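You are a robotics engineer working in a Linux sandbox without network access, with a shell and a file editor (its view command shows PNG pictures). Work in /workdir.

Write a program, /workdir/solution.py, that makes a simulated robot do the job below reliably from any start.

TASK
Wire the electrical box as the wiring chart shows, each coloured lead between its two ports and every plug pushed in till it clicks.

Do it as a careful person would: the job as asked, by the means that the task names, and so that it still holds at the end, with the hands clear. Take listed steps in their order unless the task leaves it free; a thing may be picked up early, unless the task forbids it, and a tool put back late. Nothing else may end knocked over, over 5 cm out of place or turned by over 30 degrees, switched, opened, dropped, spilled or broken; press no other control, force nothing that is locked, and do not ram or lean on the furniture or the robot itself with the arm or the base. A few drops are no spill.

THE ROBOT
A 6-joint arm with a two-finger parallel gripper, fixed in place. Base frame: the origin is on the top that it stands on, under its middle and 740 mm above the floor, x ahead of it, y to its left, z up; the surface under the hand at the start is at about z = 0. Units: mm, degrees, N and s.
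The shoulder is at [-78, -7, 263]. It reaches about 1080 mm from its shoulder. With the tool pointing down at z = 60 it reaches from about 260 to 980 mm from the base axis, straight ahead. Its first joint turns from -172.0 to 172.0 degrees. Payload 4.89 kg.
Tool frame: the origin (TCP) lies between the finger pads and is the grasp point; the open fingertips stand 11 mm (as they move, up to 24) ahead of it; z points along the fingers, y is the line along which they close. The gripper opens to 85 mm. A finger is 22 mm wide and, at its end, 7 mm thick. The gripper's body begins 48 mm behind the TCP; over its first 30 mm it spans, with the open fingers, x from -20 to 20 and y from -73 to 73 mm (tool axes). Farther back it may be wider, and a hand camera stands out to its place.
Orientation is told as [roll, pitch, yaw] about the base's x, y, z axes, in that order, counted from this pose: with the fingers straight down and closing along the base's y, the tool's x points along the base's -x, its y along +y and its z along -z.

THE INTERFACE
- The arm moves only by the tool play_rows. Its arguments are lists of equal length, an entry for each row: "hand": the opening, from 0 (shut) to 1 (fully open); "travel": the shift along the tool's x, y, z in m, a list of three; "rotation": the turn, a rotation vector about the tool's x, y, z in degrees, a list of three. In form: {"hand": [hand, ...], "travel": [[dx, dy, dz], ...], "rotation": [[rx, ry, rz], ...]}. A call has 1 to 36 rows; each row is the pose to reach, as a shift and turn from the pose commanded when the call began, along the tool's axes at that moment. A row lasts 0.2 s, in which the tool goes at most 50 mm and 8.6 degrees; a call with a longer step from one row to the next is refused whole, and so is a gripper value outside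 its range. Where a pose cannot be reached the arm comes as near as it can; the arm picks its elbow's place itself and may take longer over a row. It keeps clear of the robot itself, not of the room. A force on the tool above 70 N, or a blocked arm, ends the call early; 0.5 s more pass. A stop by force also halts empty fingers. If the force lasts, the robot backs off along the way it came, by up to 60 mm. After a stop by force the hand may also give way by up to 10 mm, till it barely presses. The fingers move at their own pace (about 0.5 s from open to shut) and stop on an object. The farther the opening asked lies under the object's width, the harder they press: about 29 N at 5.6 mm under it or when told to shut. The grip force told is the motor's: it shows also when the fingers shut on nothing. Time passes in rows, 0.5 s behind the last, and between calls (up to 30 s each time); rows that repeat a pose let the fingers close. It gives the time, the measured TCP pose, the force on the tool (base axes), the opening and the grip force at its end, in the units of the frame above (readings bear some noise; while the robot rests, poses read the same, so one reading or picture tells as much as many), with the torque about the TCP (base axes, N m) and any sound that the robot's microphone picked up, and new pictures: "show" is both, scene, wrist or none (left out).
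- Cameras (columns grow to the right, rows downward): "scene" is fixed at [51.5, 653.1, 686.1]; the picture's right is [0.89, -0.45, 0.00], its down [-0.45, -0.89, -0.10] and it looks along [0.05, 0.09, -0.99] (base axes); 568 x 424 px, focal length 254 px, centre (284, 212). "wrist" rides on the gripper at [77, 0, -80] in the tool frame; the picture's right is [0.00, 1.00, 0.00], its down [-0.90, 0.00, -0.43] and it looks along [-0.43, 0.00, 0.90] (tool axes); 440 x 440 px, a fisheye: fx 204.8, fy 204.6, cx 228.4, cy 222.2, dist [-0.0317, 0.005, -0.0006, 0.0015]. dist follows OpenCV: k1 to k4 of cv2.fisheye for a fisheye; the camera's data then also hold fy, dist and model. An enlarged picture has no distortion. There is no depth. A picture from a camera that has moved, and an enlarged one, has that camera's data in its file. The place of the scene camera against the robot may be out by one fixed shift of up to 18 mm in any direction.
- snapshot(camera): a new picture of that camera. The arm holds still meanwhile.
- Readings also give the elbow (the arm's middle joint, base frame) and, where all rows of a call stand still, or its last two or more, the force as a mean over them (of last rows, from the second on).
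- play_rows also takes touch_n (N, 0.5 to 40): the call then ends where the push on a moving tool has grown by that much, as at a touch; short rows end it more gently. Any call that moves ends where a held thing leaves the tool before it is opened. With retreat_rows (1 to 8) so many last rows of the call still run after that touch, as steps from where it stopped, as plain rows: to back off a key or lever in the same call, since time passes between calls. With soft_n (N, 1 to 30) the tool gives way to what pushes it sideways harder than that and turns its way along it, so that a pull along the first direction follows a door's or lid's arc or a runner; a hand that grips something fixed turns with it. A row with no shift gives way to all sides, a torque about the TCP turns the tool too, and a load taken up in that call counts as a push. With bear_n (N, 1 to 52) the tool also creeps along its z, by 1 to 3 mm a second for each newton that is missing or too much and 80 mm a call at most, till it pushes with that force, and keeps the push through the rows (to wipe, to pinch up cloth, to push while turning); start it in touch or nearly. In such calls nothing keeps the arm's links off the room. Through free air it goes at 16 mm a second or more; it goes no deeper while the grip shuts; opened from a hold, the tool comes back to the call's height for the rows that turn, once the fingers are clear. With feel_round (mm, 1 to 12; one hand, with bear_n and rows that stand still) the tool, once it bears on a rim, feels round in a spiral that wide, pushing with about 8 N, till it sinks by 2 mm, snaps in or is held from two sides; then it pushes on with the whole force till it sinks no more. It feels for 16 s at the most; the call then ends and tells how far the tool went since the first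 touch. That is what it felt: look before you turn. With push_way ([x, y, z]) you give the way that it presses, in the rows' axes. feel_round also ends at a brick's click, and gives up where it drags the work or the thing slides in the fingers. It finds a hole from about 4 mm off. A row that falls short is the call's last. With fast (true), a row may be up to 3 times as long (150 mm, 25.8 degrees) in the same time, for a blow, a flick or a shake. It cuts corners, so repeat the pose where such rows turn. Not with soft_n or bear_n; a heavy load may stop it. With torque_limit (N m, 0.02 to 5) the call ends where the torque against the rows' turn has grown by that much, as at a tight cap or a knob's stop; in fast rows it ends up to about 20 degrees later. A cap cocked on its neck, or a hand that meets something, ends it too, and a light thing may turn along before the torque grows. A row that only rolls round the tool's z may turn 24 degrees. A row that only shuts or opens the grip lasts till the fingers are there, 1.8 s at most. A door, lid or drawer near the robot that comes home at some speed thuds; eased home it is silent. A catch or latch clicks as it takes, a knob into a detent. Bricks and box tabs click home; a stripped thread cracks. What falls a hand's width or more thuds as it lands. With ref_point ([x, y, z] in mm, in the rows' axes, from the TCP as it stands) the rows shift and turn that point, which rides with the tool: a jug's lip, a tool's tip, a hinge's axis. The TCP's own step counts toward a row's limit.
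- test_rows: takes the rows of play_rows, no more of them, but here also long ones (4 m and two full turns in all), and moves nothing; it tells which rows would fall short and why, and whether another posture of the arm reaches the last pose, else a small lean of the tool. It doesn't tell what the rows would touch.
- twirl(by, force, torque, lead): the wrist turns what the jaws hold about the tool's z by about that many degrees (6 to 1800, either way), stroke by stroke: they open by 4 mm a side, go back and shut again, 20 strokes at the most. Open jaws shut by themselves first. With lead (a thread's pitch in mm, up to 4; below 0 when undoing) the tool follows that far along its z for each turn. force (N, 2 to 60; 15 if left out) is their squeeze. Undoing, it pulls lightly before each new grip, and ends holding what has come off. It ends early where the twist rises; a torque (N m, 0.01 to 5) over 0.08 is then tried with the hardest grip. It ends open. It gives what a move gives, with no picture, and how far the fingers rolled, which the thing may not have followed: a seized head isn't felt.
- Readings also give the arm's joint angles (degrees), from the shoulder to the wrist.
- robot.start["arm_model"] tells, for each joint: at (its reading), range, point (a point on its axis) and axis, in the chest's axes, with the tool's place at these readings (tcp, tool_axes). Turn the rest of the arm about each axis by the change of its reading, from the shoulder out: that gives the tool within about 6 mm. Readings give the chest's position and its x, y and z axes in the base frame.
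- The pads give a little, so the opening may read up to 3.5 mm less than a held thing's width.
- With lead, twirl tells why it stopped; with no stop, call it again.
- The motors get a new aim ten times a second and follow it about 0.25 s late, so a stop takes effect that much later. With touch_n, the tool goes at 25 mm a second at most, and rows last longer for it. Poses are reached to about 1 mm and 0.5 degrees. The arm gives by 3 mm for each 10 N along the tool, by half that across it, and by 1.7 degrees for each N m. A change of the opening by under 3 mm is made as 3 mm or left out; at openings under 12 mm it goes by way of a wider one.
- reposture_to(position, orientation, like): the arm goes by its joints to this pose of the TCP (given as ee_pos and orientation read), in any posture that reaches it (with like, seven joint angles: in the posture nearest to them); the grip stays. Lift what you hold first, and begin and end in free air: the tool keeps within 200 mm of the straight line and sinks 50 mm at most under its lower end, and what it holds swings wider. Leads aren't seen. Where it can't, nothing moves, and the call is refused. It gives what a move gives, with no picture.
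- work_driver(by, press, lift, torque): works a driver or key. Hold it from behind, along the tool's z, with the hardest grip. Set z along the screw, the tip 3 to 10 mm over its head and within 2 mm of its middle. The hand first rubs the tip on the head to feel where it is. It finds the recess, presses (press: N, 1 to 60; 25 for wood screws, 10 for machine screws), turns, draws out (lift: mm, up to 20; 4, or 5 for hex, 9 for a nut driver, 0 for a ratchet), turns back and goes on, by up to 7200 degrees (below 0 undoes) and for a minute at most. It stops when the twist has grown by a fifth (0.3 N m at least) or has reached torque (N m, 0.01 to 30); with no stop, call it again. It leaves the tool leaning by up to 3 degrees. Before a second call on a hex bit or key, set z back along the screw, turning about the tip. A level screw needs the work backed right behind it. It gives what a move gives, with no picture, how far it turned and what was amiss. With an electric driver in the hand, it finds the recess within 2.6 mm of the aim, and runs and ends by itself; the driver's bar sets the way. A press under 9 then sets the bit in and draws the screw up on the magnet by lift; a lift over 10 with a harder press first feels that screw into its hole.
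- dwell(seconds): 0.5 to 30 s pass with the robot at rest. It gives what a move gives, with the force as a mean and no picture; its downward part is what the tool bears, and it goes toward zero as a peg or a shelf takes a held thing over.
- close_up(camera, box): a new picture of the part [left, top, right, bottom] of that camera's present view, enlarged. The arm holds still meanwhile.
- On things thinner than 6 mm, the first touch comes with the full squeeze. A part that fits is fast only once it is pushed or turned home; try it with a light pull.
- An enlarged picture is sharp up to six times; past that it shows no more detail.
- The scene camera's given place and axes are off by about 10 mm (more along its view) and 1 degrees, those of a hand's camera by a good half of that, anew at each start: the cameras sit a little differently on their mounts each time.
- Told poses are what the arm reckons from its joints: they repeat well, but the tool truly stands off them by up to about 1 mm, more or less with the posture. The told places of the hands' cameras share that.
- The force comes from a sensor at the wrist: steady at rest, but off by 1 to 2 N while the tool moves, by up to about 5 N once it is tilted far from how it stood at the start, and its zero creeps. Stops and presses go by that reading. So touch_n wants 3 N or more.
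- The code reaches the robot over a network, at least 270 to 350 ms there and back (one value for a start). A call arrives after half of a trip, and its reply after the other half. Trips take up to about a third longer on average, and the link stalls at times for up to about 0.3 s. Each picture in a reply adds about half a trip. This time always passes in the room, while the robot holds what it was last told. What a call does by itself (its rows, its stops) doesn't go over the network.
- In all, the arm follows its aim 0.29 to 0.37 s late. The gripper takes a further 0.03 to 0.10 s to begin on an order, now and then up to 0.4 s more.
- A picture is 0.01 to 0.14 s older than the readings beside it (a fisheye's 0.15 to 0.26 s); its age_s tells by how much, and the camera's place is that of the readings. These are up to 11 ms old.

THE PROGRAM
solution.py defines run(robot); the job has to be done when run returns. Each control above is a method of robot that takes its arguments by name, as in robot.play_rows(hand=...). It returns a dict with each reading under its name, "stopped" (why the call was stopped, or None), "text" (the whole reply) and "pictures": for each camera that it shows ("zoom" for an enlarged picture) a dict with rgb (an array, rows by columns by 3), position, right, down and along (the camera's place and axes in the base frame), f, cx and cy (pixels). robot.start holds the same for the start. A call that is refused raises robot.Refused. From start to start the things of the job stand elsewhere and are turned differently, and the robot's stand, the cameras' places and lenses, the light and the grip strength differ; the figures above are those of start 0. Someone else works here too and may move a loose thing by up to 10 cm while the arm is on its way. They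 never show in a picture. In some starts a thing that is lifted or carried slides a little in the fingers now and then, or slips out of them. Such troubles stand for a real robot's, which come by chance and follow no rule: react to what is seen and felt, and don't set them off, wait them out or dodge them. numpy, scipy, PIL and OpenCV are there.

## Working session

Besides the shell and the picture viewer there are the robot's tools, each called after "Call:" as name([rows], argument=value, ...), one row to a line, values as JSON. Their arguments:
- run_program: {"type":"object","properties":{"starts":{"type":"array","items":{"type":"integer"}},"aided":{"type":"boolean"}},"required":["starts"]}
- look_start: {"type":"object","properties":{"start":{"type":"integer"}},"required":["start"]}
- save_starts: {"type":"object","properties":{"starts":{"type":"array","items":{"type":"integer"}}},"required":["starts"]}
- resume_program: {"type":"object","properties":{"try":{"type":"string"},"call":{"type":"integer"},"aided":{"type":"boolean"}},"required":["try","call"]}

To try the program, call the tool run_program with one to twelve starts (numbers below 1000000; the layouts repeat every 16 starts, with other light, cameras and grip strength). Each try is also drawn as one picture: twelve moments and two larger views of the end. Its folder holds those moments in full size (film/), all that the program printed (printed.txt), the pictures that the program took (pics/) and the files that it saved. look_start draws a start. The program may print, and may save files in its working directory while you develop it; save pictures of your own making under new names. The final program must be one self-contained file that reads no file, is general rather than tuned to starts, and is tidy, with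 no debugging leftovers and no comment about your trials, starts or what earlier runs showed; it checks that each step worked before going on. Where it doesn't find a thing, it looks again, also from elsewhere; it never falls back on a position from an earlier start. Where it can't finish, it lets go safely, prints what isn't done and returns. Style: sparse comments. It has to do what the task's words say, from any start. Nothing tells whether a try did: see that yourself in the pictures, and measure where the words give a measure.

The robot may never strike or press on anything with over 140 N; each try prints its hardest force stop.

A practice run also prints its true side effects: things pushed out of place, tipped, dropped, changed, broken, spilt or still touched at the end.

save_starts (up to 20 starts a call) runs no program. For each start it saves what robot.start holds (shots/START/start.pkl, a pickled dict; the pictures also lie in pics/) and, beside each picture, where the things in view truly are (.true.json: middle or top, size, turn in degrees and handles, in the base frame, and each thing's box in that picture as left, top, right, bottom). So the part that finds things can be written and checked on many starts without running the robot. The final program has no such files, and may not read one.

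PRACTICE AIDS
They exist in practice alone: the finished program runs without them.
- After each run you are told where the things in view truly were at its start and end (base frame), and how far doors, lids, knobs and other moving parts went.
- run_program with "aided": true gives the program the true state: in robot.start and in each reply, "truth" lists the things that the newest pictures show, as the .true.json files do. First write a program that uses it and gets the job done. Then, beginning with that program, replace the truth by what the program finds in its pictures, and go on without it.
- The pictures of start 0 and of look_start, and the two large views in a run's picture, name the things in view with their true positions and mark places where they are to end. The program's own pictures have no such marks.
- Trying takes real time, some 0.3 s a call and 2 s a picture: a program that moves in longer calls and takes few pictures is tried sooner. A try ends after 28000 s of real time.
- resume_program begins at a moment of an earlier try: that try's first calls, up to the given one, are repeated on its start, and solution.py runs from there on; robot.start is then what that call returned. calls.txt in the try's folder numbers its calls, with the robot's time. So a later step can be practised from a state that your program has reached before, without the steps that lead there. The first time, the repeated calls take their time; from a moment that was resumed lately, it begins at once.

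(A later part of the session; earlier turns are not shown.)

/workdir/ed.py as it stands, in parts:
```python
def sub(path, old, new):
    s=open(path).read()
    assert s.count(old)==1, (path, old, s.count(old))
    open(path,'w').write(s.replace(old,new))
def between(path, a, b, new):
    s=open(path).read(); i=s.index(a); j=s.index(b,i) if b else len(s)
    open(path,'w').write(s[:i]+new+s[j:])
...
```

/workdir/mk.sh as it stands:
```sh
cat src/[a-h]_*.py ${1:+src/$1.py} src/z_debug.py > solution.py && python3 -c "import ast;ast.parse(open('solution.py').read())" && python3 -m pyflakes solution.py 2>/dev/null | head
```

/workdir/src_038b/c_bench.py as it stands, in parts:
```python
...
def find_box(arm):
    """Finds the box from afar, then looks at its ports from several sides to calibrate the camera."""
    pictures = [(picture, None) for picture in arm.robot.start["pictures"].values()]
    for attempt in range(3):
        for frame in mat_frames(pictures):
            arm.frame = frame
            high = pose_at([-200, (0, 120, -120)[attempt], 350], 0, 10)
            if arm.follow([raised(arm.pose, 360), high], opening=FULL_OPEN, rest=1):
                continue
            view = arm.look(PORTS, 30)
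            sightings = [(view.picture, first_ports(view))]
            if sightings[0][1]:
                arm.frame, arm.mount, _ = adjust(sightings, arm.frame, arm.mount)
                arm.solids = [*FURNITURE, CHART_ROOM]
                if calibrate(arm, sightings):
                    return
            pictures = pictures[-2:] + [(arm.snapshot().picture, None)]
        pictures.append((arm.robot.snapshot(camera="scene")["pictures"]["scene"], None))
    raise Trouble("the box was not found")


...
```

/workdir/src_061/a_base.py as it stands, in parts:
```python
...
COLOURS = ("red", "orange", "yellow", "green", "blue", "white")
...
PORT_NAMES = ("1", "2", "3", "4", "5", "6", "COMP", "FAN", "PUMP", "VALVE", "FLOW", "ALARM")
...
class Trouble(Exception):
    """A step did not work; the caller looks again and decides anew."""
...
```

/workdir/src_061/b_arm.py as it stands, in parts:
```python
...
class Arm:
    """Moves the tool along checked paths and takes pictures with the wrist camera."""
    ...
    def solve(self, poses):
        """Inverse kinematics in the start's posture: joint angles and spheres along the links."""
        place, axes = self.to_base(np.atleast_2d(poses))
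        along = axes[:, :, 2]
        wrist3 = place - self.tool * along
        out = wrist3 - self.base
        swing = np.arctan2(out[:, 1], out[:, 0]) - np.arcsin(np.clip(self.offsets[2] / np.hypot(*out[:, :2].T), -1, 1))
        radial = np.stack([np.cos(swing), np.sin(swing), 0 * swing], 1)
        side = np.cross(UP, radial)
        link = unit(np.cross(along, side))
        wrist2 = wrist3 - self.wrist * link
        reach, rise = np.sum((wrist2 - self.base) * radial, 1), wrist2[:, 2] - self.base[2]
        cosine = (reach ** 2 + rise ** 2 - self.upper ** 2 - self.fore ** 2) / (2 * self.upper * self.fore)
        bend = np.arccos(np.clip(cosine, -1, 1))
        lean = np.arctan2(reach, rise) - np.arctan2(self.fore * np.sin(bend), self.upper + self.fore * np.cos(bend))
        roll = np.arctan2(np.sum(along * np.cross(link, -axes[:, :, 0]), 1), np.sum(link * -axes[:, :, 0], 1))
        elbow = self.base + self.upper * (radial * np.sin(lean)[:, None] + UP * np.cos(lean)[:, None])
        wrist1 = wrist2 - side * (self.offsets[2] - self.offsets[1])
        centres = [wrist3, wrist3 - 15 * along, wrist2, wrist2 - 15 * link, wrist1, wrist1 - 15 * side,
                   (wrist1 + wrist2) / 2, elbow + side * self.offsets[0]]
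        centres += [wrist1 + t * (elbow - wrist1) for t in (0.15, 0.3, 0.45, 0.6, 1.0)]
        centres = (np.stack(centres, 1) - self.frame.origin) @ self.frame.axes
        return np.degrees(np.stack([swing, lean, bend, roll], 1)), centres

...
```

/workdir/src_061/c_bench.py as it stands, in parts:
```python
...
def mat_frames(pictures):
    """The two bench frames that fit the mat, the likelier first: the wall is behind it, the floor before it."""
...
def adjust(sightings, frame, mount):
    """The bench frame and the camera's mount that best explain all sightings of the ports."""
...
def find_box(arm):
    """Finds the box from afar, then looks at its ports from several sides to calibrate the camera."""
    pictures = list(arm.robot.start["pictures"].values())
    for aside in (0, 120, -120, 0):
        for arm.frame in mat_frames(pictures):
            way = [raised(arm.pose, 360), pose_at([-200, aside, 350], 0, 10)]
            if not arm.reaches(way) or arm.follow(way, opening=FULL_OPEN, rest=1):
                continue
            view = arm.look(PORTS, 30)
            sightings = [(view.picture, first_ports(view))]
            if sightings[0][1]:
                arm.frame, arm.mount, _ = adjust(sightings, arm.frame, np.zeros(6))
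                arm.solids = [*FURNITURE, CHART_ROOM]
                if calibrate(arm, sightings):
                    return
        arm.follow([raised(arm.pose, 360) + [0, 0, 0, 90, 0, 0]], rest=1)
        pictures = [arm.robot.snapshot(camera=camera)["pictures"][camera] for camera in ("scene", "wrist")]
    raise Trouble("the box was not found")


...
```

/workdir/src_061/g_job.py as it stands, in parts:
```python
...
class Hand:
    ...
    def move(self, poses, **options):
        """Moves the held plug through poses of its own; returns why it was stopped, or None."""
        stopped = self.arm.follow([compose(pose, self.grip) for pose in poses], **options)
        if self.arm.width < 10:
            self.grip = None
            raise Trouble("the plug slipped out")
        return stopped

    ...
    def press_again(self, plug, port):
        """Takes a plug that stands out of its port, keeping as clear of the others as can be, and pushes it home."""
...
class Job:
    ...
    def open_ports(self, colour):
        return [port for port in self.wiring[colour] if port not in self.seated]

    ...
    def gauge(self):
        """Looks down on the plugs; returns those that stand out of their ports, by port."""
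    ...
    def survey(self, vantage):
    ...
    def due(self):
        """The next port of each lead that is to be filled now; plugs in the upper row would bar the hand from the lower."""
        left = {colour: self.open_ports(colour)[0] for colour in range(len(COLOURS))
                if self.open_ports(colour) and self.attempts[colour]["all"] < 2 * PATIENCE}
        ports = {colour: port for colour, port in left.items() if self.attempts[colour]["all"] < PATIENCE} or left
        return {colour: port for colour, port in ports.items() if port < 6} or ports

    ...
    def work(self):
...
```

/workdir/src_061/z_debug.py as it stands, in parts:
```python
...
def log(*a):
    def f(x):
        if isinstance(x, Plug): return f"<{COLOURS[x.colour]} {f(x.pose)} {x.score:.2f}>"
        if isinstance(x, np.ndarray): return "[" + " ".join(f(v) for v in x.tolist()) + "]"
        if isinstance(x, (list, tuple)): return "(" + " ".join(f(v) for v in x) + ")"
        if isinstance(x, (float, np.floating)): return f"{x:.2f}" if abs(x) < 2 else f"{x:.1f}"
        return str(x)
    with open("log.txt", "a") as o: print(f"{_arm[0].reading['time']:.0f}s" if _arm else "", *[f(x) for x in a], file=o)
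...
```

```bash
cd /workdir; sed -n 1,380p src/g_job.py
```

```text
# ---------------------------------------------------------------- holding a plug

SEATED = -16.5
SEARCH = ((0, 0), (0, 1.2), (0, -1.2), (1.2, 0), (-1.2, 0), (0, 2.5), (0, -2.5))
SIDE_FACE = grid([-15.5, 0, -6.5], [1, 0, 0], [0, 0, 1], 32, 14)


def plug_at(port, depth):
    return pose_at(PORTS[port] + [depth, 0, 0])


def before(port):
    """Where a plug waits to go in: a little high, so that it hides the hole from the camera."""
    return shifted(plug_at(port, -44), 7.5 * UP)


class Hand:
    """Takes plugs, carries them and pushes them home. The grip is the tool's pose in the held plug's axes."""

    def __init__(self, arm, tint):
        self.arm, self.tint = arm, tint
        self.held = self.grip = self.way_out = self.taken_at = None
        self.cords = []
        self.roll = 52.0

    def look(self, points, margin=4.0):
        return Sight(self.arm.look(points, margin), self.tint)

    @property
    def plug_pose(self):
        return compose(self.arm.pose, inverse(self.grip))

    def approach(self, pose):
        """The offset from which the open hand can come to a pose, from above or along its fingers; or None."""
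        if self.arm.clearance(pose, GRASP_OPENING) < 4:
            return None
        for offset in (45 * UP, -45 * tool_axes(pose)[:, 2]):
            poses = [shifted(pose, share * offset) for share in np.linspace(0, 1, 6)]
            if self.arm.within_joints(poses) and self.arm.clearance(poses, GRASP_OPENING, True, False, self.cords) > 3:
                return offset
        return None

    def suits(self, port, grip):
        """Whether the hand, with this grip, can push a plug home."""
        pose = compose(plug_at(port, SEATED), grip)
        across, _, along = tool_axes(pose).T
        front = pose[0] + FINGER_TIP * along[0] + FINGER_HALF * abs(across[0])
        face = SIDE_FACE + [SEATED, 0, 0] + PORTS[port] - pose[:3]
        bite = np.sum((np.abs(face @ across) < FINGER_HALF) & (face @ along < FINGER_TIP))
        return front < -1.5 and along[0] > 0.2 and bite > 45 and self.arm.within_joints(pose) and self.arm.clearance(pose, 18) > 4

    def close_on(self, plug, grasp, offset):
        """Comes down on a plug from the offset and grips it."""
        arm, pose = self.arm, grasp.pose(plug)
        arm.go([shifted(pose, 0.4 * offset)], step=15)
        if arm.follow([pose], step=5, touch_n=6):
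            if np.linalg.norm(arm.pose[:3] - pose[:3]) > 3:
                raise Trouble("a finger came down on something")
            pose = shifted(pose, 3 * UP)
            arm.go([pose], rest=1)
            log("TOUCHED")
        arm.grip(0)
        log("width", arm.width, arm.pose - arm.unwound(pose), arm.force)
        if not 12 < arm.width < 24:
            arm.follow([shifted(pose, 6 * UP)])
            raise Trouble("the fingers did not close on the plug")
        lift = np.linalg.norm((pose - compose(plug.upright, grasp.local(plug)))[:3])
        self.held, self.grip = plug, shifted(grasp.local(plug, True), lift * UP)
        corners = plug.points(np.concatenate(list(PARTS.values())))
        under_box = corners[np.abs(corners[:, 1]) < BOX_HALF + 4, 0].max(initial=-3) + 3
        if under_box > 0:
            arm.go([shifted(pose, [-under_box, 0, 1])], step=5)
        self.way_out, self.taken_at = 0.7 * offset, arm.pose

    @property
    def holds_flat(self):
        return abs(self.arm.width - 2 * BODY[1]) < 0.65

    @property
    def holds_edgewise(self):
        return self.arm.width < BODY[1] + BODY[2]

    @property
    def holds_reversed(self):
        return abs(wrap(self.grip[3])) > 90

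    def winding(self, poses):
        """How far the wrist would turn the held plug on a way through poses of its own."""
        return np.ptp([self.arm.unwound(compose(pose, self.grip))[3] for pose in poses])

    def move(self, poses, **options):
        """Moves the held plug through poses of its own; returns why it was stopped, or None."""
        stopped = self.arm.follow([compose(pose, self.grip) for pose in poses], **options)
        if self.arm.width < 10:
            self.grip = None
            raise Trouble("the plug slipped out")
        return stopped

    def carry(self, ways, then=()):
        """Draws the plug out and takes the first clear way, a list of legs (poses, step, ease); false if there is none."""
        arm = self.arm
        out = shifted(self.plug_pose, self.way_out * (1 if arm.within_joints(shifted(arm.pose, self.way_out)) else 0.3))
        for way in ways:
            poses = [compose(pose, self.grip) for pose in [out] + [pose for leg in way for pose in leg[0]]]
            if arm.within_joints(poses) and arm.clearance(arm.line(poses[0], poses[1:], 15.0), 18) > 4 and arm.reaches([*poses, *then]):
                log("carry", *[pose[:4] for leg in way for pose in leg[0]])
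                for leg, step, ease in [([out], 15, 2), *way]:
                    stopped = self.move(leg, step=step, ease=ease)
                    if stopped:
                        raise Trouble(stopped)
                return True
        return False

    def seen_plug(self):
        """The pose of the held plug as the camera shows it."""
        expected = Plug(self.held.colour, self.plug_pose)
        sight = self.look(expected.points(CORNERS * [24, 16, 16]))
        sight.chroma *= ramp(sight.light - np.percentile(sight.light, 90), -1.15, -0.85)
        freedom = np.array([2, 0.5, 0.3, 1, 0.4, 1] if self.holds_reversed else [2, 0.5, 1, 1, 2, 1])
        fits = [fit_plug(Plug(expected.colour, expected.pose + [0, 0, 0, 0, tilt, 0]), [sight],
                         (spread, 0.4, spread, 0.5, 2 * spread, 0.5), (2.0, 1.0, 0.5, 0.3), (expected.pose, freedom))
                for tilt, spread in ((0, 1.0), (-10, 4.0), (10, 4.0))]
        seen = max(fits, key=lambda fit: fit.score - strain(fit.pose, expected.pose, freedom) / 2)
        log("held", sight.view.number, seen.pose - expected.pose, [f.score for f in fits], self.arm.width)
        if seen.score < 0.2:
            raise Trouble("the plug was not seen in the fingers")
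        return seen.pose

    def line_up(self, port):
        """Holds the plug before its port; false if it has slid too far in the fingers to be pushed home."""
        for _ in range(3):
            self.move([before(port)], step=8, rest=2)
            seen = self.seen_plug()
            grip, nose = compose(inverse(seen), self.arm.pose), pose_at((26, 0, 0))
            if abs(seen[4]) > 16 or not self.suits(port, grip):
                log("SLID")
                return False
            moved = np.linalg.norm((compose(seen, nose) - compose(self.plug_pose, nose))[1:3])
            self.grip = grip
            if moved < 2:
                break
        return True

    def push_home(self, port, offset=0.0):
        """Pushes the held plug in, bearing down a little as the arm gives upwards; returns if its nose entered and if it clicked."""
        arm = self.arm
        arm.heard = ""
        self.move([shifted(plug_at(port, SEATED + 3.5), offset)], step=2.5, touch_n=13, rest=1)
        log("push", self.plug_pose[0], arm.force, arm.heard)
        entered = self.plug_pose[0] > SEATED - 6
        if entered:
            arm.press(unit(np.array([1, 0, -0.25])), 28)
            log("press", self.plug_pose[0], arm.force, arm.heard, self.plug_pose[1:] - plug_at(port, 0)[1:])
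            arm.follow([shifted(arm.pose, [0.38 * np.clip(arm.force[0], -19, -10), 0, 0])], rest=1)
            log("eased", self.plug_pose[0], arm.force)
        return entered, "snap" in arm.heard

    def insert(self, port):
        """Pushes the plug in and lets it go; without a click, tries a little to each side. False if it is still held."""
        self.way_out = np.array([-40.0, 0, 10])
        offsets = [pair for pair in SEARCH if not (self.holds_reversed and pair[0])]
        while offsets and self.line_up(port):
            offset = np.array([0, *offsets.pop(0)])
            near = shifted(plug_at(port, -34), offset)
            self.move([near], step=8, rest=2)
            self.arm.settle(compose(near, self.grip))
            entered, clicked = self.push_home(port, offset)
            if clicked:
                self.release()
                return True
            if entered:
                offsets.sort(key=lambda pair: pair[1] >= 0)
            self.move([near], step=6)
        log("NOTIN")
        return False

    def press_again(self, plug, port):
        """Takes a plug that stands out of its port, keeping as clear of the others as can be, and pushes it home."""
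        arm = self.arm
        grips = [grip for grip in (grasp.local(plug, True) for grasp in PLUGGING_GRASPS) if self.suits(port, grip)]
        for grip in sorted(grips, key=lambda grip: -min(10, arm.clearance(compose(plug.pose, grip), GRASP_OPENING))):
            pose = compose(plug.pose, grip)
            if arm.travel(shifted(pose, -45 * tool_axes(pose)[:, 2]), GRASP_OPENING, then=[pose]):
                if arm.follow([pose], step=5, touch_n=6) and np.linalg.norm(arm.pose[:3] - pose[:3]) > 4:
                    raise Trouble("something is in the way to the plug")
                arm.grip(0)
                self.held, self.grip = plug, grip
                self.push_home(port)
                self.release()
                return
        raise Trouble("no grasp reaches the plug in its port")

    def take_cord(self, colour, pose):
        """Pinches a cord that lies below the hand."""
        tip = pose[:3] + FINGER_TIP * tool_axes(pose)[:, 2]
        points = tip * [1, 1, 0] + grid([-8, -12, 3], [1, 0, 0], [0, 1, 0], 17, 25) @ turn([pose[3], 0, 0]).T
        across = self.look(points, 10).leads(points)[colour].mean(1)
        if not 2 < across.sum() < 12:
            raise Trouble("the cord is not where it was")
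        self.arm.go([shifted(pose, (np.average(np.arange(25), weights=across) - 12) * ahead(pose[3] + 90))], step=5, opening=18, touch_n=6)
        self.arm.grip(0)
        log("cord", across.sum(), self.arm.width)
        if not 0.8 < self.arm.width < 8:
            raise Trouble("the fingers did not close on the cord")

    def release(self):
        """Opens the fingers where they are and draws them back, along their length or upwards."""
        arm = self.arm
        arm.grip(max(GRASP_OPENING, arm.width + 6))
        self.grip = None
        pose = arm.to_bench(*arm.aim)
        back, up = shifted(pose, -45 * tool_axes(pose)[:, 2]), shifted(pose, 45 * UP)
        arm.follow([back if pose[0] > -70 or arm.clearance(back, GRASP_OPENING) > 10 else up], step=15, rest=1)

    def rolled(self, place, roll):
        """The pose from which a plug that is held by its wide faces can fall flat at a place; None if the arm can't get there."""
        pose = pose_at([*place[:2], 22], place[3], 0, roll)
        hand = [compose(shifted(pose, up * UP), self.grip) for up in (30, 6)]
        return pose if self.arm.clearance(hand, GRASP_OPENING) > 4 and self.arm.reaches(hand) else None

    def lay_down(self, place):
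        """Sets the held plug on the table; one that is held by its wide faces is rolled over, each time the other way."""
        arm, pose = self.arm, pose_at([*place[:2], BODY[2] + 0.5], place[3])
        if self.holds_edgewise:
            rolled = (self.rolled(place, roll) for roll in sorted((self.roll, -self.roll), key=lambda roll: abs(roll - place[5]) > 80))
            pose = next((option for option in rolled if option is not None), pose)
            log("ROLL", pose[5])
            self.roll = -(pose[5] or self.roll)
        while arm.clearance(compose(pose, self.grip), GRASP_OPENING) < 3 and pose[2] < 60:
            pose[2] += 2
        self.move([shifted(pose, 12 * UP)], step=15)
        if self.move([pose], step=4, touch_n=4):
            self.move([shifted(self.plug_pose, 4 * UP)], rest=1)
        self.release()

    def let_go(self):
        """Lays down what is still held, in the open if a way there is clear, and draws the hand back."""
        if self.grip is not None and self.arm.width > 10:
            now, self.way_out = self.plug_pose, np.zeros(3)
            places = [now] if now[2] < 25 else [pose_at((x, now[1], 30), now[3]) for x in (np.clip(now[0], -270, -160), -220, min(now[0], -70))]
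            try:
                if self.carry([([pose_at((*place[:2], now[2]), now[3]), place], 25, 2)] for place in places):
                    self.lay_down(self.plug_pose)
                    return
            except Trouble:
                pass
        if self.arm.pose[2] < 140 or self.arm.opening < GRASP_OPENING:
            self.release()


# ---------------------------------------------------------------- the job

HANG = 390.0
LANE = -250.0
TWIST = 210.0
SWEEP = ((-152, -22, 230, -15, 1.0), (-116, -85, 165, -25, 0.8), (-100, -25, 70, -10, 0.2))
LAID_CORD = np.array([(-20, 0), (-85, -6), (-150, -45), (-195, -40), (-228, 15), (-268, 122)])
SURVEY_POSES = np.array([(-93, 0, 350, 0, 0, 0), (-130, 90, 330, 15, 0, 0), (-130, -90, 300, -15, 0, 0)], float)
INSPECTION_POSES = np.array([(-70, 0, 250, 0, 20, 0), (-80, 40, 260, 10, 20, 0), (-80, -40, 260, -10, 20, 0)], float)
GAUGE_POSES = np.array([(50, 0, 330, 0, 0, 0), (45, 25, 270, 0, 0, 0), (20, 0, 300, 0, 0, 0)], float)
TOP_FACE = grid([-12, -5, BODY[2]], [4, 0, 0], [0, 5, 0], 7, 3)
HOPELESS = 14.0
TUG = 5.5
CROSSING = 5.0
ROUNDS = 80
PATIENCE = 12


class Job:
    def __init__(self, arm):
        self.arm = arm
        self.seated = {}
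        self.tried = set()
        self.laid = np.zeros(len(COLOURS))
        self.attempts = [collections.Counter() for _ in COLOURS]
        self.misses = []
        self.presses = collections.Counter()
        self.gauged = False
        find_box(arm)
        self.far = -np.sign((arm.frame.axes.T @ -arm.frame.origin)[1])
        self.visit(SURVEY_POSES, 0)
        self.hand = Hand(arm, neutral_tint(arm.look(GROUND)))
        self.wiring = read_chart(arm, self.hand.tint)
        self.furniture = list(arm.solids)
        log("chart", self.wiring.ravel(), arm.solids[-1].place)

    def open_ports(self, colour):
        return [port for port in self.wiring[colour] if port not in self.seated]

    def anchor(self, colour):
        """Where the cord of a lead leaves its one seated plug, or None."""
        return next((PORTS[port] + [-40, 0, 0] for port in self.wiring[colour] if port in self.seated), None)

    def note(self, port, colour):
        """Records the colour seated in a port, or with None that the port is empty."""
        self.seated.pop(port, None)
        if colour is not None:
            self.seated[port] = Plug(colour, plug_at(port, SEATED))
        self.arm.solids = self.furniture + [Block((-21, -8, -6), (16, 8, 6), plug.pose) for plug in self.seated.values()]
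        self.hand.cords = [Block((-75, -10, -25), (-16, 10, 4), plug.pose) if port > 5 else Block((-45, -3, -8), (-16, 3, 2), plug.pose)
                           for port, plug in self.seated.items()]

    def tries_at(self, colour, place, reach=15):
        """How often a plug of this colour has been gone for, in vain, at about this place."""
        return sum(other == colour and np.linalg.norm((there - place)[:2]) < reach for other, there in self.misses)

    def visit(self, poses, vantage):
        if not any(self.arm.travel(pose, GRASP_OPENING) for pose in np.roll(poses, -vantage, 0)):
            raise Trouble("there is no way to a place above the mat")

    def port_sights(self, ports):
        """Enlarged pictures of these ports, one for each half of the box, as (port, sight)."""
        for half in ([port for port in sorted(ports) if side * PORTS[port, 1] > 0] for side in (1, -1)):
            if half:
                yield from itertools.product(half, [self.hand.look(PORTS[half, None] + [-15, 0, 0] + CORNERS * [32, 20, 10])])

    def inspect(self, vantage):
        """Sees which of the ports worked on still hold their plugs."""
        self.visit(INSPECTION_POSES, vantage)
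        for port, sight in self.port_sights(self.tried):
            plug = Plug(int(np.argwhere(self.wiring == port)[0, 0]), plug_at(port, SEATED))
            shown = sight.view.sample(plug.points(TOP_FACE), sight.mask(plug.colour)).mean()
            hole = hole_response(sight.view, PORTS[port], 2, 2, 4)[0].max()
            if hole > 0.85 and port in self.seated or hole < 0.85 and (shown < 0.5 or hole > 0.55): log("GONE" if hole > 0.85 else "doubt", port, shown, hole, sight.view.number)
            if hole > 0.85 or shown > 0.3:
                self.note(port, None if hole > 0.85 else plug.colour)

    def gauge(self):
        """Looks down on the plugs; returns those that stand out of their ports, by port."""
        proud = dict(self.seated)
        for vantage in (0, 1):
            self.visit(GAUGE_POSES, vantage)
            fits = {port: fit_plug(self.seated[port], [sight], (2.5, 0.5, 0, 1.5, 0, 0), (2.0, 1.0, 0.5))
                    for port, sight in self.port_sights(self.seated)}
            log("gauge", *[f"{port}:{fit.place[0] - SEATED:.1f}/{fit.heading:.1f}/{fit.score:.2f}" for port, fit in sorted(fits.items())])
            usual = np.median([fit.place[0] for fit in fits.values()])
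            proud = {port: fits[port] for port in proud if fits[port].place[0] < usual - 0.55 and self.presses[port] < 2}
            if not proud:
                break
        return proud

    def survey(self, vantage):
        self.visit(SURVEY_POSES, vantage)
        reach = 470 if vantage == 0 else 540
        spans = [(135, reach), (-165, 165), (-reach, -135)]
        sights = [self.hand.look(np.array([[x, y, 0] for x in (TABLE_EDGE, 50) for y in span])) for span in spans]
        wanted = [len(self.open_ports(colour)) for colour in range(len(COLOURS))]
        self.table = Table(sights, spans, wanted, list(self.seated.values()), self.furniture,
                           lambda plug: 0.15 * self.tries_at(plug.colour, plug.place))
        log("survey", sights[0].view.number, *self.table.plugs)

    def curl(self, plug):
        """The side to which the cord bends from this plug: 1 for its left, -1 for its right."""
        other = self.table.partner(plug)
        return self.far if other is None else math.copysign(1, (other.place - plug.place) @ plug.axes[:, 1])

    def bend(self, plug):
        """How far the cord has turned on its way from the seated plug to this one."""
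        bend = wrap(plug.heading + 180)
        looped = abs(bend) > 120 and bend * (plug.place[1] - self.anchor(plug.colour)[1]) > 0
        return bend - looped * math.copysign(360, bend)

    def laying_costs(self):
        """By loose lead and side of its curl, what laying it next and the rest after it would cross and cover."""
        table, loose = self.table, frozenset(colour for colour in range(len(COLOURS)) if self.anchor(colour) is None)
        crossed, covered, handles = {}, {}, {}
        for colour, side in itertools.product(loose, (-1, 1)):
            cord = LAID_CORD * [1, side] + [0, PORTS[self.wiring[colour, 0], 1]]
            crossed[colour, side] = {other: ramp(table.litter([other], cord, 24), 0.2, 1.5) for other in loose}
            covered[colour, side] = table.beside(band(cord, 4) | band(cord[:2], 30), 26)
            handles[colour, side] = {plug for plug in table.plugs if plug.colour == colour and self.curl(plug) == side}
        against = np.interp(self.far * PORTS[self.wiring[:, 0], 1], (-160, -32), (2.5, 7.0))
        over = {(colour, other): self.burden(colour, [other]) for colour in loose for other in loose}

        def laying(colour, side, left, barred):
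            left = left - {colour}
            barred = frozenset(plug for plug in barred | covered[colour, side] if plug.colour in left)
            return against[colour] * (side != self.far) + 2.5 * sum(crossed[colour, side][other] for other in left) + rest(left, barred)
```

```bash
cd /workdir; sed -n 381,740p src/g_job.py; cat src/z_debug.py; cat rep.py
```

```text
        @functools.cache
        def rest(left, barred):
            return min((laying(colour, side, left, barred) + 10 * (handles[colour, side] <= barred) + CROSSING * sum(over[colour, other] for other in left)
                        for colour in left for side in (-1, 1)), default=0.0)
        barred = table.beside(table.masks[[colour for colour in range(len(COLOURS)) if colour not in loose]].any(0), 22)
        costs = {key: laying(*key, loose, barred) for key in crossed}
        return {key: cost - min(costs.values()) for key, cost in costs.items()}

    def direct(self, plug, grasp, port):
        """Whether a grasp serves to push the plug home, with no long way round for the wrist."""
        if plug.on_side or grasp not in PLUGGING_GRASPS:
            return False
        attempts = self.attempts[plug.colour]
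        if grasp.lean[0] and (grasp.low > 2 or abs(plug.upright[4]) > 5 or attempts["all"] < attempts["reverse again at"]):
            return False
        grip = grasp.local(plug, True)
        swing = self.arm.unwound(grasp.pose(plug))[3] - self.arm.unwound(compose(plug_at(port, SEATED), grip))[3]
        return abs(swing) < 200 and self.hand.suits(port, grip)

    def grasps(self, plug, sight, port):
        """The clear grasps of a plug as (cost, grasp, approach), best first; needing a second pick costs more."""
        around = surroundings(plug, sight, self.table.others(plug), [other.colour for other in self.seated.values()])
        anchor, stiff = self.anchor(plug.colour), {0: False, 180: False}
        if plug.on_side and anchor is not None:
            stiff = {flip: not self.arm.turns_by(pose_at(plug.place, plug.heading + flip), pose_at(anchor - [230, 0, 0], 180 + flip), -self.bend(plug))
                     for flip in stiff}
        costs = np.array([grasp.cost(self.direct(plug, grasp, port)) + grasp.obstruction(plug, around) + 2 * stiff[grasp.lean[0]]
                          + 0.5 * self.attempts[plug.colour][grasp.lean] + HOPELESS * (plug.on_side and abs(grasp.lean[1]) > 20)
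                          for grasp in GRASPS])
        for k in np.argsort(costs)[:150]:
            offset = self.hand.approach(GRASPS[k].pose(plug))
            if offset is not None:
                yield costs[k], GRASPS[k], offset

    def on_top(self, colour):
        self.laid[colour] = self.laid.max() + 1

    def burden(self, colour, others):
        """How many of the other leads lie over this one: those laid later; for untouched leads, the pictures tell."""
        def lead(other):
            seen = 0 if self.laid[colour] and self.laid[other] else self.table.breaks(colour, other) - self.table.breaks(other, colour)
            return seen or self.laid[other] - self.laid[colour]
        return sum(lead(other) > 0 for other in others if other != colour and self.table.meet(colour, other))

    def in_lane(self, plug):
        """Whether a loose lead lies stretched out already, with this plug in front of its port."""
        other = self.table.partner(plug)
        aside = abs(plug.place[1] - PORTS[self.wiring[plug.colour, 0], 1])
        return other is not None and other.place[0] < min(-190, plug.place[0] - 60) and aside < 40 and abs(wrap(plug.heading)) < 35

    def due(self):
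        """The next port of each lead that is to be filled now; plugs in the upper row would bar the hand from the lower."""
        left = {colour: self.open_ports(colour)[0] for colour in range(len(COLOURS))
                if self.open_ports(colour) and self.attempts[colour]["all"] < 2 * PATIENCE}
        ports = {colour: port for colour, port in left.items() if self.attempts[colour]["all"] < PATIENCE} or left
        return {colour: port for colour, port in ports.items() if port < 6} or ports

    def choose(self, due):
        """The lead that is best worked on next, and its plug to take; without a plug, its cord is to be taken."""
        laying, options = self.laying_costs(), []
        for colour, port in due.items():
            costs = [(TUG + 3 * self.attempts[colour]["tug"] + laying.get((colour, self.far), 0) + 4 * (port < 6), 0, None)]
            for plug in [plug for plug in self.table.plugs if plug.colour == colour]:
                tries = self.tries_at(colour, plug.place)
                effort = next(self.grasps(plug, self.table.sight_of(plug), port), (HOPELESS,))[0] + 3 * max(0, 0.8 - plug.score) + 3 * tries
                if effort < HOPELESS:
                    cost = effort + (-4 if self.in_lane(plug) and tries < 2 else laying.get((colour, self.curl(plug)), 0))
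                    costs.append((cost - 2 * (port > 5) * ramp(plug.place[0], -210, -160), effort, plug))
            cost, effort, plug = min(costs, key=lambda option: option[0])
            cost += CROSSING * (1 + (port > 5)) * self.burden(colour, due) + 0.4 * self.attempts[colour]["all"]
            if port < 6:
                # A lead that is hard to take gets no easier while others are laid over it.
                cost -= 0.65 * min(effort, 6.5)
                cost += 0.4 * sum(0 < self.far * (PORTS[other, 1] - PORTS[port, 1]) < 130 for other in due.values())
            options.append((cost, colour, plug))
        log("costs", [(COLOURS[c], cost, self.burden(c, due), "tug" * (p is None)) for cost, c, p in options])
        return min(options, key=lambda option: option[0])[1:]

    def examine(self, plug):
        """Looks at a plug from nearby."""
        inward = unit(np.array([-170, 0, 0]) - plug.place * [1, 1, 0] + 1e-3)
        views = itertools.product((0, 60, 120), (plug.heading + 40 * (self.tries_at(plug.colour, plug.place) - 1), 0), (130, 190))
        if not any(self.arm.travel(pose_at(plug.place + inward * aside + UP * height - ahead(heading) * 10, heading, 10), GRASP_OPENING)
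                   for aside, heading, height in views):
            raise Trouble("there is no way to look at the plug")
        sight = self.hand.look(plug.place + CORNERS * [58, 58, 0])
        found = find_plugs(sight, plug.colour, plug.place[:2] - 25, plug.place[:2] + 25, list(self.seated.values()), self.furniture)
        found = [p for p in found if p.score > (0.45 if p.colour != WHITE else 0.55 if on_mat(p.place, -25) else 0.7)]
        log("examine", sight.view.number, *found)
        if not found:
            raise Trouble("the plug is not where it was")
        return settle_plug(max(found, key=lambda p: p.score - np.linalg.norm(p.place - plug.place) / 60), [sight]), sight

    def reach_for(self, plug, sight, port):
        """Brings the open hand before a plug, for the best grasp that the arm can reach."""
        refused = set()
        for cost, grasp, offset in self.grasps(plug, sight, port):
            if cost > HOPELESS:
                raise Trouble("other leads lie on the plug")
            pose = grasp.pose(plug)
            if grasp.lean not in refused and self.arm.travel(shifted(pose, offset), GRASP_OPENING, then=[pose]):
                self.attempts[plug.colour][grasp.lean] += 1
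                log("grasp", plug, cost, grasp.lean, grasp.along, grasp.low, offset)
                return grasp, offset
            refused.add(grasp.lean)
        raise Trouble("no grasp reaches the plug")

    def pick(self, plug, port):
        """Takes hold of a plug; true if the hold serves to push it home."""
        seen, (plug, sight) = plug.place, self.examine(plug)
        partner = self.table.partner(plug)
        if plug.on_side and partner and not self.tries_at(plug.colour, partner.place) and self.tries_at(plug.colour, seen) == 1:
            self.misses += 2 * [(plug.colour, seen)]
            raise Trouble("the plug lies on its side; its partner may do better")
        sights = [sight]
        for _ in range(3):
            grasp, offset = self.reach_for(plug, sight, port)
            sights.append(self.hand.look(plug.place + CORNERS * [30, 30, 7]))
            planned, plug = plug, settle_plug(plug, sights)
            log("nearer", sights[-1].view.number, plug)
            if plug.score < 0.65 * planned.score or np.linalg.norm(plug.place - planned.place) > 10:
                raise Trouble("the plug has been moved")
            if plug.on_side == planned.on_side and self.hand.approach(grasp.pose(plug)) is not None:
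                self.hand.close_on(plug, grasp, offset)
                self.on_top(plug.colour)
                return self.hand.holds_flat and self.direct(plug, grasp, port) and self.hand.suits(port, self.hand.grip)
        raise Trouble("the plug lies otherwise than it seemed")

    def lane_ways(self, port, goal):
        """Ways that lift a loose lead clear, slowly lest it swing, and lay its other end flat behind the lane of the port."""
        hand, plug, y = self.hand, self.hand.held, PORTS[port, 1]
        if hand.plug_pose[2] > 30 or self.in_lane(plug) and not hand.holds_edgewise:
            yield [([pose_at((-100, y, 70)), goal], 20, 3)]
        side, below = self.curl(plug), (self.table.partner(plug) or plug).place
        for aside, (inward, height), turned in itertools.product((130, 90, 50), ((0.0, HANG), (0.3, HANG), (0.6, HANG - 30)), (0, 25, 45)):
            lift = pose_at((np.clip(below[0] + 30, -190, -90), below[1] * (1 - inward), 280), plug.upright[3] * (1 - inward))
            if hand.winding([hand.plug_pose, lift]) > 150:
                lift[3] = plug.heading
            top = pose_at([LANE, y + side * aside, height] + 45 * ahead(side * turned), side * turned, 0, goal[5])
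            landed = pose_at((top[0], top[1] - side * 8, 302), *top[3:])
            sweep = [pose_at((x, y + side * across, z), side * (heading + share * turned), 0, goal[5])
                     for x, across, z, heading, share in SWEEP] + [goal]
            if hand.winding([top, *sweep]) < 150:
                yield [([lift], 30, 3), ([raised(lift, height)], 8, 2), ([top], 22, 5), ([landed], 15, 3), (sweep, 25, 5)]

    def low_ways(self, goal):
        """Ways to a place in front of the box that keep a plugged cord slack, and draw it out from under others first."""
        now, anchor = self.hand.plug_pose, self.anchor(self.hand.held.colour)
        height = goal[2] + 30 if goal[2] > 30 else 45
        among_cords = self.hand.cords and now[0] > -165 and abs(now[1]) < 260
        hub = goal[:2] if anchor is None else anchor[:2] - [150 if among_cords else 110, 0]
        for share, back in ((0.8 if among_cords else 0.3, 0), (0.6, 0), (0.3, 40), (0.9, 40)):
            start = pose_at([*(now[:2] + share * (hub - now[:2]) - [back, 0]), 115 if among_cords else min(height, 100)], now[3])
            yield [([raised(now, 115)] * bool(among_cords and now[2] < 30) + [start, pose_at((min(goal[0], -120), goal[1], height), goal[3]),
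                     shifted(goal, [-35 * (goal[2] > 30), 0, 10]), goal], 30, 3)]

    def resting_places(self):
        """Places that suit the cord of the held plug, each with the turn that leads there without a loop."""
        plug, anchor = self.hand.held, self.anchor(self.hand.held.colour)
        if anchor is None:
            heading = np.clip(wrap(plug.heading), -45, 45)
            for x, y in itertools.product(range(-110, -201, -30), range(-280, 281, 20)):
                yield pose_at((x, y, 30), heading), heading - wrap(plug.heading)
            return
        for side, (x, heading), aside in itertools.product((-1, 1), ((-195, 65), (-220, 85), (-245, 100), (-265, 115)), (30, 60, 90, 120, 145)):
            yield pose_at((x, anchor[1] + side * aside, 30), side * heading), side * (heading - 180) - self.bend(plug)

    def crowding(self, place):
        """How much of other leads lies where the held plug would be laid and taken again."""
        strangers = [colour for colour in range(len(COLOURS)) if colour != self.hand.held.colour]
        return self.table.litter(strangers, [place[:3] - 20 * ahead(place[3]), place[:3] + 10 * ahead(place[3])], 65)

    def serves(self, place, port, flip):
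        """Whether a plug laid at a place could be taken there, with the hand turned so, and pushed home."""
        there = Plug(self.hand.held.colour, pose_at([*place[:2], BODY[2]], place[3]))
        grasp = next((grasp for grasp in PLUGGING_GRASPS[::4] if grasp.lean[0] == flip and self.direct(there, grasp, port)), None)
        poses = [shifted(grasp.pose(there), [0, 25 * side, 0]) for side in (-1, 1) if grasp]
        return bool(poses) and all(self.hand.approach(pose) is not None for pose in poses) and self.arm.reaches(poses)

    def free_places(self, port):
        """Places with little else on them, from which the held plug can be taken for its port; best first."""
        arm, hand, plug = self.arm, self.hand, self.hand.held
        options = [(np.linalg.norm(place[:2] - plug.place[:2]) / 75 + abs(swing) / 120 + 3 * ramp(abs(swing), 100, 160) + 0.4 * self.crowding(place)
                    + 1.5 * max(0, self.tries_at(plug.colour, place[:3], 75) - 1), place, swing) for place, swing in self.resting_places()]
        for (_, place, swing), flip in sorted(itertools.product(options, (0, 180)), key=lambda pair: pair[0][0] + pair[1] / 90):
            held = [compose(raised(place, height), hand.grip) for height in (30, 45)]
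            if (arm.turns_by(hand.taken_at, held[0], swing) and arm.within_joints(held) and arm.clearance(held, GRASP_OPENING) > 12
                    and self.serves(place, port, flip) and not (hand.holds_edgewise and hand.rolled(place, hand.roll) is None)):
                yield place, swing

    def overshoot(self, place, swing):
        """How far to go past a place and back: a bent cord springs back, and a partner that is pushed along stays too near."""
        plug, partner = self.hand.held, self.table.partner(self.hand.held)
        if partner is None or self.anchor(plug.colour) is not None:
            return pose_at((0, 0, 5), np.clip(0.6 * swing, -45, 45))
        towards = unit((partner.place - plug.place) * [1, 1, 0])
        return pose_at(towards * np.clip(0.5 * (place[:3] - plug.place) @ towards, 0, 60) + 5 * UP)

    def staging_ways(self, port):
        """Ways to where the held plug can be taken better: before its port, in the open, or at least nearer the middle."""
        hand = self.hand
        if self.anchor(hand.held.colour) is None and (hand.holds_flat or hand.holds_edgewise):
            places = [pose_at((x, PORTS[port, 1] + aside, 30)) for aside in (0, -25, 25) for x in (-100, -80, -125)]
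            places = list(itertools.islice((place for place in sorted(places, key=self.crowding) if self.serves(place, port, 0)), 2))
            for roll, place in itertools.product((hand.roll, -hand.roll, 0) if hand.holds_edgewise else (0,), places):
                yield from self.lane_ways(port, place + [0, 0, 0, 0, 0, roll])
        for place, swing in itertools.islice(self.free_places(port), 6):
            for share, way in itertools.product((1.0, 0.5, 0.0), self.low_ways(place)):
                past = place + share * self.overshoot(place, swing)
                if hand.winding([place, past]) < 90:
                    yield way + [([past], 20, 1), ([place], 20, 1)]
        now = hand.plug_pose
        for share, height in itertools.product((0.45, 0.25), (max(now[2], 30), 115)):
            goal = pose_at([*(now[:2] + share * (np.array([-260, 0]) - now[:2])), height], now[3])
            yield [([raised(now, height), goal, pose_at([*goal[:2], 30], now[3])], 20, 3)]

    def wring(self):
        """Lifts a plug that is held by its wide faces and twists its plugged cord so far that a quarter turn stays in it."""
        arm, hand, plug = self.arm, self.hand, self.hand.held

        def out(length, height, turned=0):
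            return pose_at([*(self.anchor(plug.colour)[:2] - [length, 0]), height], 180 + turned)
        for top, sign in itertools.product(((120, 285), (170, 255)), (1, -1)):
            way = [out(230, 30), out(230, 160)] + [out(*top, sign * TWIST * share) for share in np.linspace(0, 1, 5)]
            poses = [compose(pose, hand.grip) for pose in way]
            if (arm.turns_by(hand.taken_at, poses[0], -self.bend(plug)) and arm.turns_by(poses[0], poses[-1], sign * TWIST)
                    and arm.clearance(poses, GRASP_OPENING) > 4 and hand.carry(self.low_ways(way[0]), then=poses)):
                for leg in (way[1:3], way[3:], way[:-1][::-1]):
                    stopped = hand.move(leg, step=20, rest=1)
                    log("WRING", sign, hand.plug_pose, arm.force, stopped)
                hand.held, hand.taken_at = Plug(plug.colour, hand.plug_pose), arm.pose
                hand.roll = sign * abs(hand.roll)
                return

    def transfer(self, plug, port):
        """Plugs a plug in; one that cannot be held for that is laid where it can."""
        hand, loose = self.hand, self.anchor(plug.colour) is None
        if self.pick(plug, port) and hand.carry(self.lane_ways(port, before(port)) if loose else self.low_ways(before(port))):
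            self.tried.add(port)
            if hand.insert(port):
                self.note(port, plug.colour)
                self.attempts[plug.colour].clear()
                self.misses = [miss for miss in self.misses if miss[0] != plug.colour]
                log("SEATED", port)
                return
            if hand.holds_reversed:
                self.attempts[plug.colour]["reverse again at"] = self.attempts[plug.colour]["all"] + 4
        if hand.holds_edgewise and not loose:
            self.wring()
        if not hand.carry(self.staging_ways(port)):
            raise Trouble("there is no way to carry the plug")
        hand.lay_down(hand.plug_pose)
        log("STAGED")

    def still_end(self, colour):
        """The end of a lead that is to stay where it is while the other is drawn out."""
        plugs = sorted((plug for plug in self.table.plugs if plug.colour == colour), key=lambda plug: self.curl(plug) == self.far)
        cells = MAP[self.table.masks[colour]]
        if self.anchor(colour) is not None or not len(cells):
            return self.anchor(colour)
        return plugs[self.attempts[colour]["tug"] % len(plugs)].place if plugs else cells[cells[:, 0].argmax()]

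    def pulls(self, colour, pose, hold, origin):
        """Ways to pull a cord so that its loose end follows onto the open mat, with their costs."""
        stub, depth = LEAD_LENGTH + 20 - hold.length, 160 if self.anchor(colour) is None else 230
        strangers = [other for other in range(len(COLOURS)) if other != colour]
        for x, y in itertools.product(range(-130, -281, -15), range(-330, 331, 20)):
            goal = np.array([x, y, hold.point[2]])
            span, trail = np.linalg.norm(goal - origin), hold.end - goal
            slack = span < 0.85 * hold.length or self.anchor(colour) is None
            if slack and np.linalg.norm(trail) > np.linalg.norm(hold.end - hold.point) + 45:
                end = goal + trail * min(1.0, stub / np.linalg.norm(trail))
                cost = abs(end[0] + depth) / 25 + max(0, abs(end[1]) - 260) / 25 + max(0, 0.7 * hold.length - span) / 40
                cost += np.linalg.norm(goal - hold.point) / 150 + 0.3 * self.table.litter(strangers, [goal, end], 50)
                goal = pose + pose_at(goal - hold.point + 3 * UP, np.clip(wrap(bearing(trail) - bearing(hold.end - hold.point)), -30, 30))
                yield cost, [shifted((7 * pose + goal) / 8, 16 * UP), shifted(goal, 14 * UP), goal]

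    def tug(self, colour):
        """Brings a lead into the open by its cord, where its plugs are hidden or out of reach."""
        self.survey(0)
        arm, origin = self.arm, self.still_end(colour)
        holds = self.table.cord_holds(colour, origin)
        holds = holds[2 * self.attempts[colour]["tug"]::2][:12] + holds[:4] + holds[-4:]
        self.attempts[colour]["tug"] += 1
        for tilt, hold, flip in itertools.product((0, 25, -25), holds, (0, 180)):
            pose = Grasp(tilt, 0, flip, 0, 1).pose(Plug(colour, pose_at([*hold.point[:2], BODY[2]], hold.heading)))
            offset = self.hand.approach(pose)
            if offset is None:
                continue
            options = sorted(self.pulls(colour, pose, hold, origin), key=lambda pair: pair[0])
            ways = (way for _, way in options[:25] if arm.within_joints(way) and all(abs(arm.unwound(p)[3] - arm.unwound(pose)[3]) < 90 for p in way)
                    and arm.clearance(arm.line(pose, way, 15.0), GRASP_OPENING, also=self.hand.cords) > 4)
            for way in itertools.islice(ways, 3):
                if arm.travel(shifted(pose, offset), GRASP_OPENING, then=[pose, *way]):
                    log("TUG", COLOURS[colour], pose, hold.length, hold.end, way[-1])
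                    self.hand.take_cord(colour, pose)
                    arm.follow(way, ease=4, rest=1, **(dict(step=12) if self.anchor(colour) is None else dict(step=3, touch_n=4)))
                    self.hand.release()
                    self.on_top(colour)
                    return
        raise Trouble("no part of the cord can be taken")

    def step(self, vantage):
        """Does the next thing that the pictures call for; returns the vantage to look from next, or None at the end."""
        if self.tried:
            self.inspect(vantage)
        due = self.due()
        if self.seated and (not due or min(due.values()) > 5 and max(self.seated) < 6 and not self.gauged):
            for port, plug in self.gauge().items():
                log("PROUD", port, plug)
                self.presses[port] += 1
                self.hand.press_again(plug, port)
                return 0
            self.gauged = True
        if not due:
            return None
        self.survey(vantage)
        colour, plug = self.choose(due)
        if plug is None and vantage == 0:
            return 1 + self.attempts[colour]["tug"] % 2
        self.attempts[colour]["all"] += 1
        if plug is None:
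            self.tug(colour)
        else:
            log("next", plug, due[colour])
            self.misses.append((colour, plug.place))
            self.transfer(plug, due[colour])
        return 0

    def work(self):
        vantage = 0
        for _ in range(ROUNDS):
            try:
                vantage = self.step(vantage)
            except (Trouble, self.arm.robot.Refused) as trouble:
                log("TROUBLE", trouble)
                self.hand.let_go()
                vantage = 0
            if vantage is None:
                break
        self.visit(SURVEY_POSES, 0)


def run(robot):
    job = None
    try:
        job = Job(Arm(robot))
        job.work()
    except (Trouble, robot.Refused) as trouble:
        print("Stopped:", trouble)
    if job is None:
        print("Not done: no lead is plugged in.")
        return
    job.survey(0)  # debug
    missing = [f"{COLOURS[colour]} in {PORT_NAMES[port]}" for colour in range(len(COLOURS)) for port in job.open_ports(colour)]
    print("Not done: " + ", ".join(missing) if missing else "All six leads are plugged in as the chart shows.")


import pickle as _pk
_n = [0]
def log(*a):
    def f(x):
        if isinstance(x, Plug): return f"<{COLOURS[x.colour]} {f(x.pose)} {x.score:.2f}>"
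        if isinstance(x, np.ndarray): return "[" + " ".join(f(v) for v in x.tolist()) + "]"
        if isinstance(x, (list, tuple)): return "(" + " ".join(f(v) for v in x) + ")"
        if isinstance(x, (float, np.floating)): return f"{x:.2f}" if abs(x) < 2 else f"{x:.1f}"
        return str(x)
    with open("log.txt", "a") as o: print(f"{_arm[0].reading['time']:.0f}s" if _arm else "", *[f(x) for x in a], file=o)
_arm = []
_init = Arm.__init__
def _new(self, robot):
    _init(self, robot); _arm.append(self)
Arm.__init__ = _new
_look = Arm.look
def _keep(self, *a, **k):
    v = _look(self, *a, **k); _n[0] += 1
    _pk.dump(dict(picture=v.picture, frame=self.frame.values, mount=self.mount, pose=self.pose, time=self.reading["time"]), open(f"look{_n[0]:03d}.pkl", "wb"))
    v.number = _n[0]
    return v
Arm.look = _keep

_play = Arm._play
def _told(self, rows, **k):
    s = _play(self, rows, **k)
    if s and "touch_n" not in k: log("STOP", s[:60], rows[-1], self.pose, self.force)
    return s
Arm._play = _told
import glob,re,sys,itertools
ab={'the plug lies on its side; its partner may do better':'onside','the plug has been moved':'moved','the plug is not where it was':'notthere','no part of the cord can be taken':'nohold','the plug is propped up':'propped','other leads lie on the plug':'covered','the fingers did not close on the plug':'noclose','the plug slipped out':'slip','there is no way to carry the plug':'nocarry','the plug did not go in':'notin','a finger came down on something':'finger','no grasp reaches the plug':'nograsp','the cord is not where it was':'nocord','the fingers did not close on the cord':'nopinch'}
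for r in sorted(glob.glob(f'runs/{sys.argv[1]}*')):
    out=[];k=-1
    for l in open(r+'/log.txt'):
        w=l.split()
        if w[1]=='survey': k+=1
        if w[1]=='next': out.append(f'|{k}{w[2][1]}')
        if w[1]=='SEATED': out.append('='+w[2])
        if w[1]=='STAGED': out.append('~')
        if w[1]=='TUG': out.append(f'|{k}TUG{w[2][0]}')
        if w[1] in('SLID','NOTIN','ROLL'): out.append(' '+w[1])
        if w[1] in('GONE','PROUD'): out.append(f' {w[1]}{w[2]}')
        if w[1]=='STOP': out.append(' STOP'+('F' if 'force' in l else 'L' if 'left' in l else 'R'))
        if w[1]=='TROUBLE': out.append(' '+ab.get(' '.join(w[2:]),' '.join(w[2:6])))
    print(r[5:],''.join(out),'OK' if 'All six' in open(r+'/printed.txt').read() else 'FAIL')
```

```bash
cd /workdir; cat ed.py; cat > e1.py <<'EOF'
from ed import *
sub(C, """        for arm.frame in mat_frames(pictures):
            way =""", """        for frame in mat_frames(pictures):
            arm.frame = frame
            way =""")
sub(C, "arm.frame, arm.mount, _ = adjust(sightings, arm.frame, np.zeros(6))", "arm.frame, arm.mount, _ = adjust(sightings, frame, np.zeros(6))")
sub(B, "Inverse kinematics in the start's posture: joint angles and spheres along the links.", "Inverse kinematics with the elbow up: joint angles, and the centres of spheres along the links.")
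sub(G, '''    def carry(self, ways, then=()):''', '''    def bring(self, poses, **options):
        stopped = self.move(poses, **options)
        if stopped:
            raise Trouble(stopped)

    def carry(self, ways, then=()):''')
sub(G, '''                    stopped = self.move(leg, step=step, ease=ease)
                    if stopped:
                        raise Trouble(stopped)
                return True''', '''                    self.bring(leg, step=step, ease=ease)
                return True''')
sub(G, '''                    stopped = hand.move(leg, step=20, rest=1)
                    log("WRING", sign, hand.plug_pose, arm.force, stopped)
''', '''                    hand.bring(leg, step=20, rest=1)
                    log("WRING", sign, hand.plug_pose, arm.force)
''')
sub(G, '''            if hole > 0.85 and port in self.seated or hole < 0.85 and (shown < 0.5 or hole > 0.55): log("GONE" if hole > 0.85 else "doubt", port, shown, hole, sight.view.number)
''', '''            log("GONE" if hole > 0.85 else "doubt", port, shown, hole, sight.view.number, when=hole > 0.85 and port in self.seated or hole < 0.85 and (shown < 0.5 or hole > 0.55))
''')
sub(G, '''            proud = {port: fits[port] for port in proud if fits[port].place[0] < usual - 0.55 and self.presses[port] < 2}
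''', '''            proud = {port: fits[port] for port in proud if fits[port].place[0] < usual - 0.55}
''')
sub(G, '''        if self.seated and (not due or min(due.values()) > 5 and max(self.seated) < 6 and not self.gauged):
            for port, plug in self.gauge().items():
                log("PROUD", port, plug)
                self.presses[port] += 1
                self.hand.press_again(plug, port)
                return 0
            self.gauged = True
''', '''        if self.seated and (not due or min(due.values()) > 5 and max(self.seated) < 6 and not self.gauged):
            self.proud = self.gauge()
            port = next((port for port in self.proud if self.presses[port] < 2), None)
            if port is not None:
                log("PROUD", port, self.proud[port])
                self.presses[port] += 1
                self.hand.press_again(self.proud[port], port)
                return 0
            self.gauged = True
''')
sub(G, '''        self.gauged = False
''', '''        self.gauged = False
        self.proud = {}
        self.table = None
''')
between(G, "def run(robot):", None, "") if False else None
s = open(G).read()
i = s.index("def run(robot):")
s = s[:i].rstrip("\n") + '''

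    def undone(self):
        missing = [f"{COLOURS[colour]} is not in port {PORT_NAMES[port]}" for colour in range(len(COLOURS)) for port in self.open_ports(colour)]
        return missing + [f"the plug in port {PORT_NAMES[port]} may not be fully home" for port in self.proud]


def run(robot):
    job = None
    try:
        job = Job(Arm(robot))
        job.work()
    except (Trouble, robot.Refused) as trouble:
        print("Stopped:", trouble)
    undone = ["no lead is plugged in"] if job is None else job.undone()
    log("end", job and job.survey(0))
    print("Not done: " + "; ".join(undone) if undone else "All six leads are plugged in as the chart shows.")
'''
open(G, "w").write(s)
s = open("src/z_debug.py").read()
s = s.replace("def log(*a):\n", "def log(*a, when=True):\n    if not when: return\n")
open("src/z_debug.py", "w").write(s)
EOF
python3 e1.py; sh mk.sh
cat > final.py <<'EOF'
import glob, re, ast
text = "".join(open(f).read() for f in sorted(glob.glob("src/[a-h]_*.py")))
lines = [l for l in text.split("\n") if not re.match(r"\s*log\(", l)]
text = "\n".join(lines)
ast.parse(text)
assert "log(" not in text.replace("np.log(", "") and ".number" not in text
open("final_solution.py", "w").write(text)
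print(len(lines), max(map(len, lines)), sum(len(l) > 140 for l in lines), sum(len(l) > 120 for l in lines))
EOF
python3 final.py; python3 -m pyflakes final_solution.py; grep -n "#" final_solution.py
```

```text
def sub(path, old, new):
    s=open(path).read()
    assert s.count(old)==1, (path, old, s.count(old))
    open(path,'w').write(s.replace(old,new))
def between(path, a, b, new):
    s=open(path).read(); i=s.index(a); j=s.index(b,i) if b else len(s)
    open(path,'w').write(s[:i]+new+s[j:])
A,B,C,D,E,F,G=['/workdir/src/'+n+'.py' for n in 'a_base b_arm c_bench d_plugs e_chart f_table g_job'.split()]
1718 155 10 80
172:# ---------------------------------------------------------------- the arm
413:# ---------------------------------------------------------------- finding the bench and the ports
549:# ---------------------------------------------------------------- seeing plugs
583:        # Glare falsifies colours, so they are taken from the nearest pixel without it.
780:# ---------------------------------------------------------------- the chart
833:# ---------------------------------------------------------------- the leads on the table, and where to take hold
1002:# ---------------------------------------------------------------- holding a plug
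1244:# ---------------------------------------------------------------- the job
1442:                # A lead that is hard to take gets no easier while others are laid over it.
python3.13: No module named pyflakes
```

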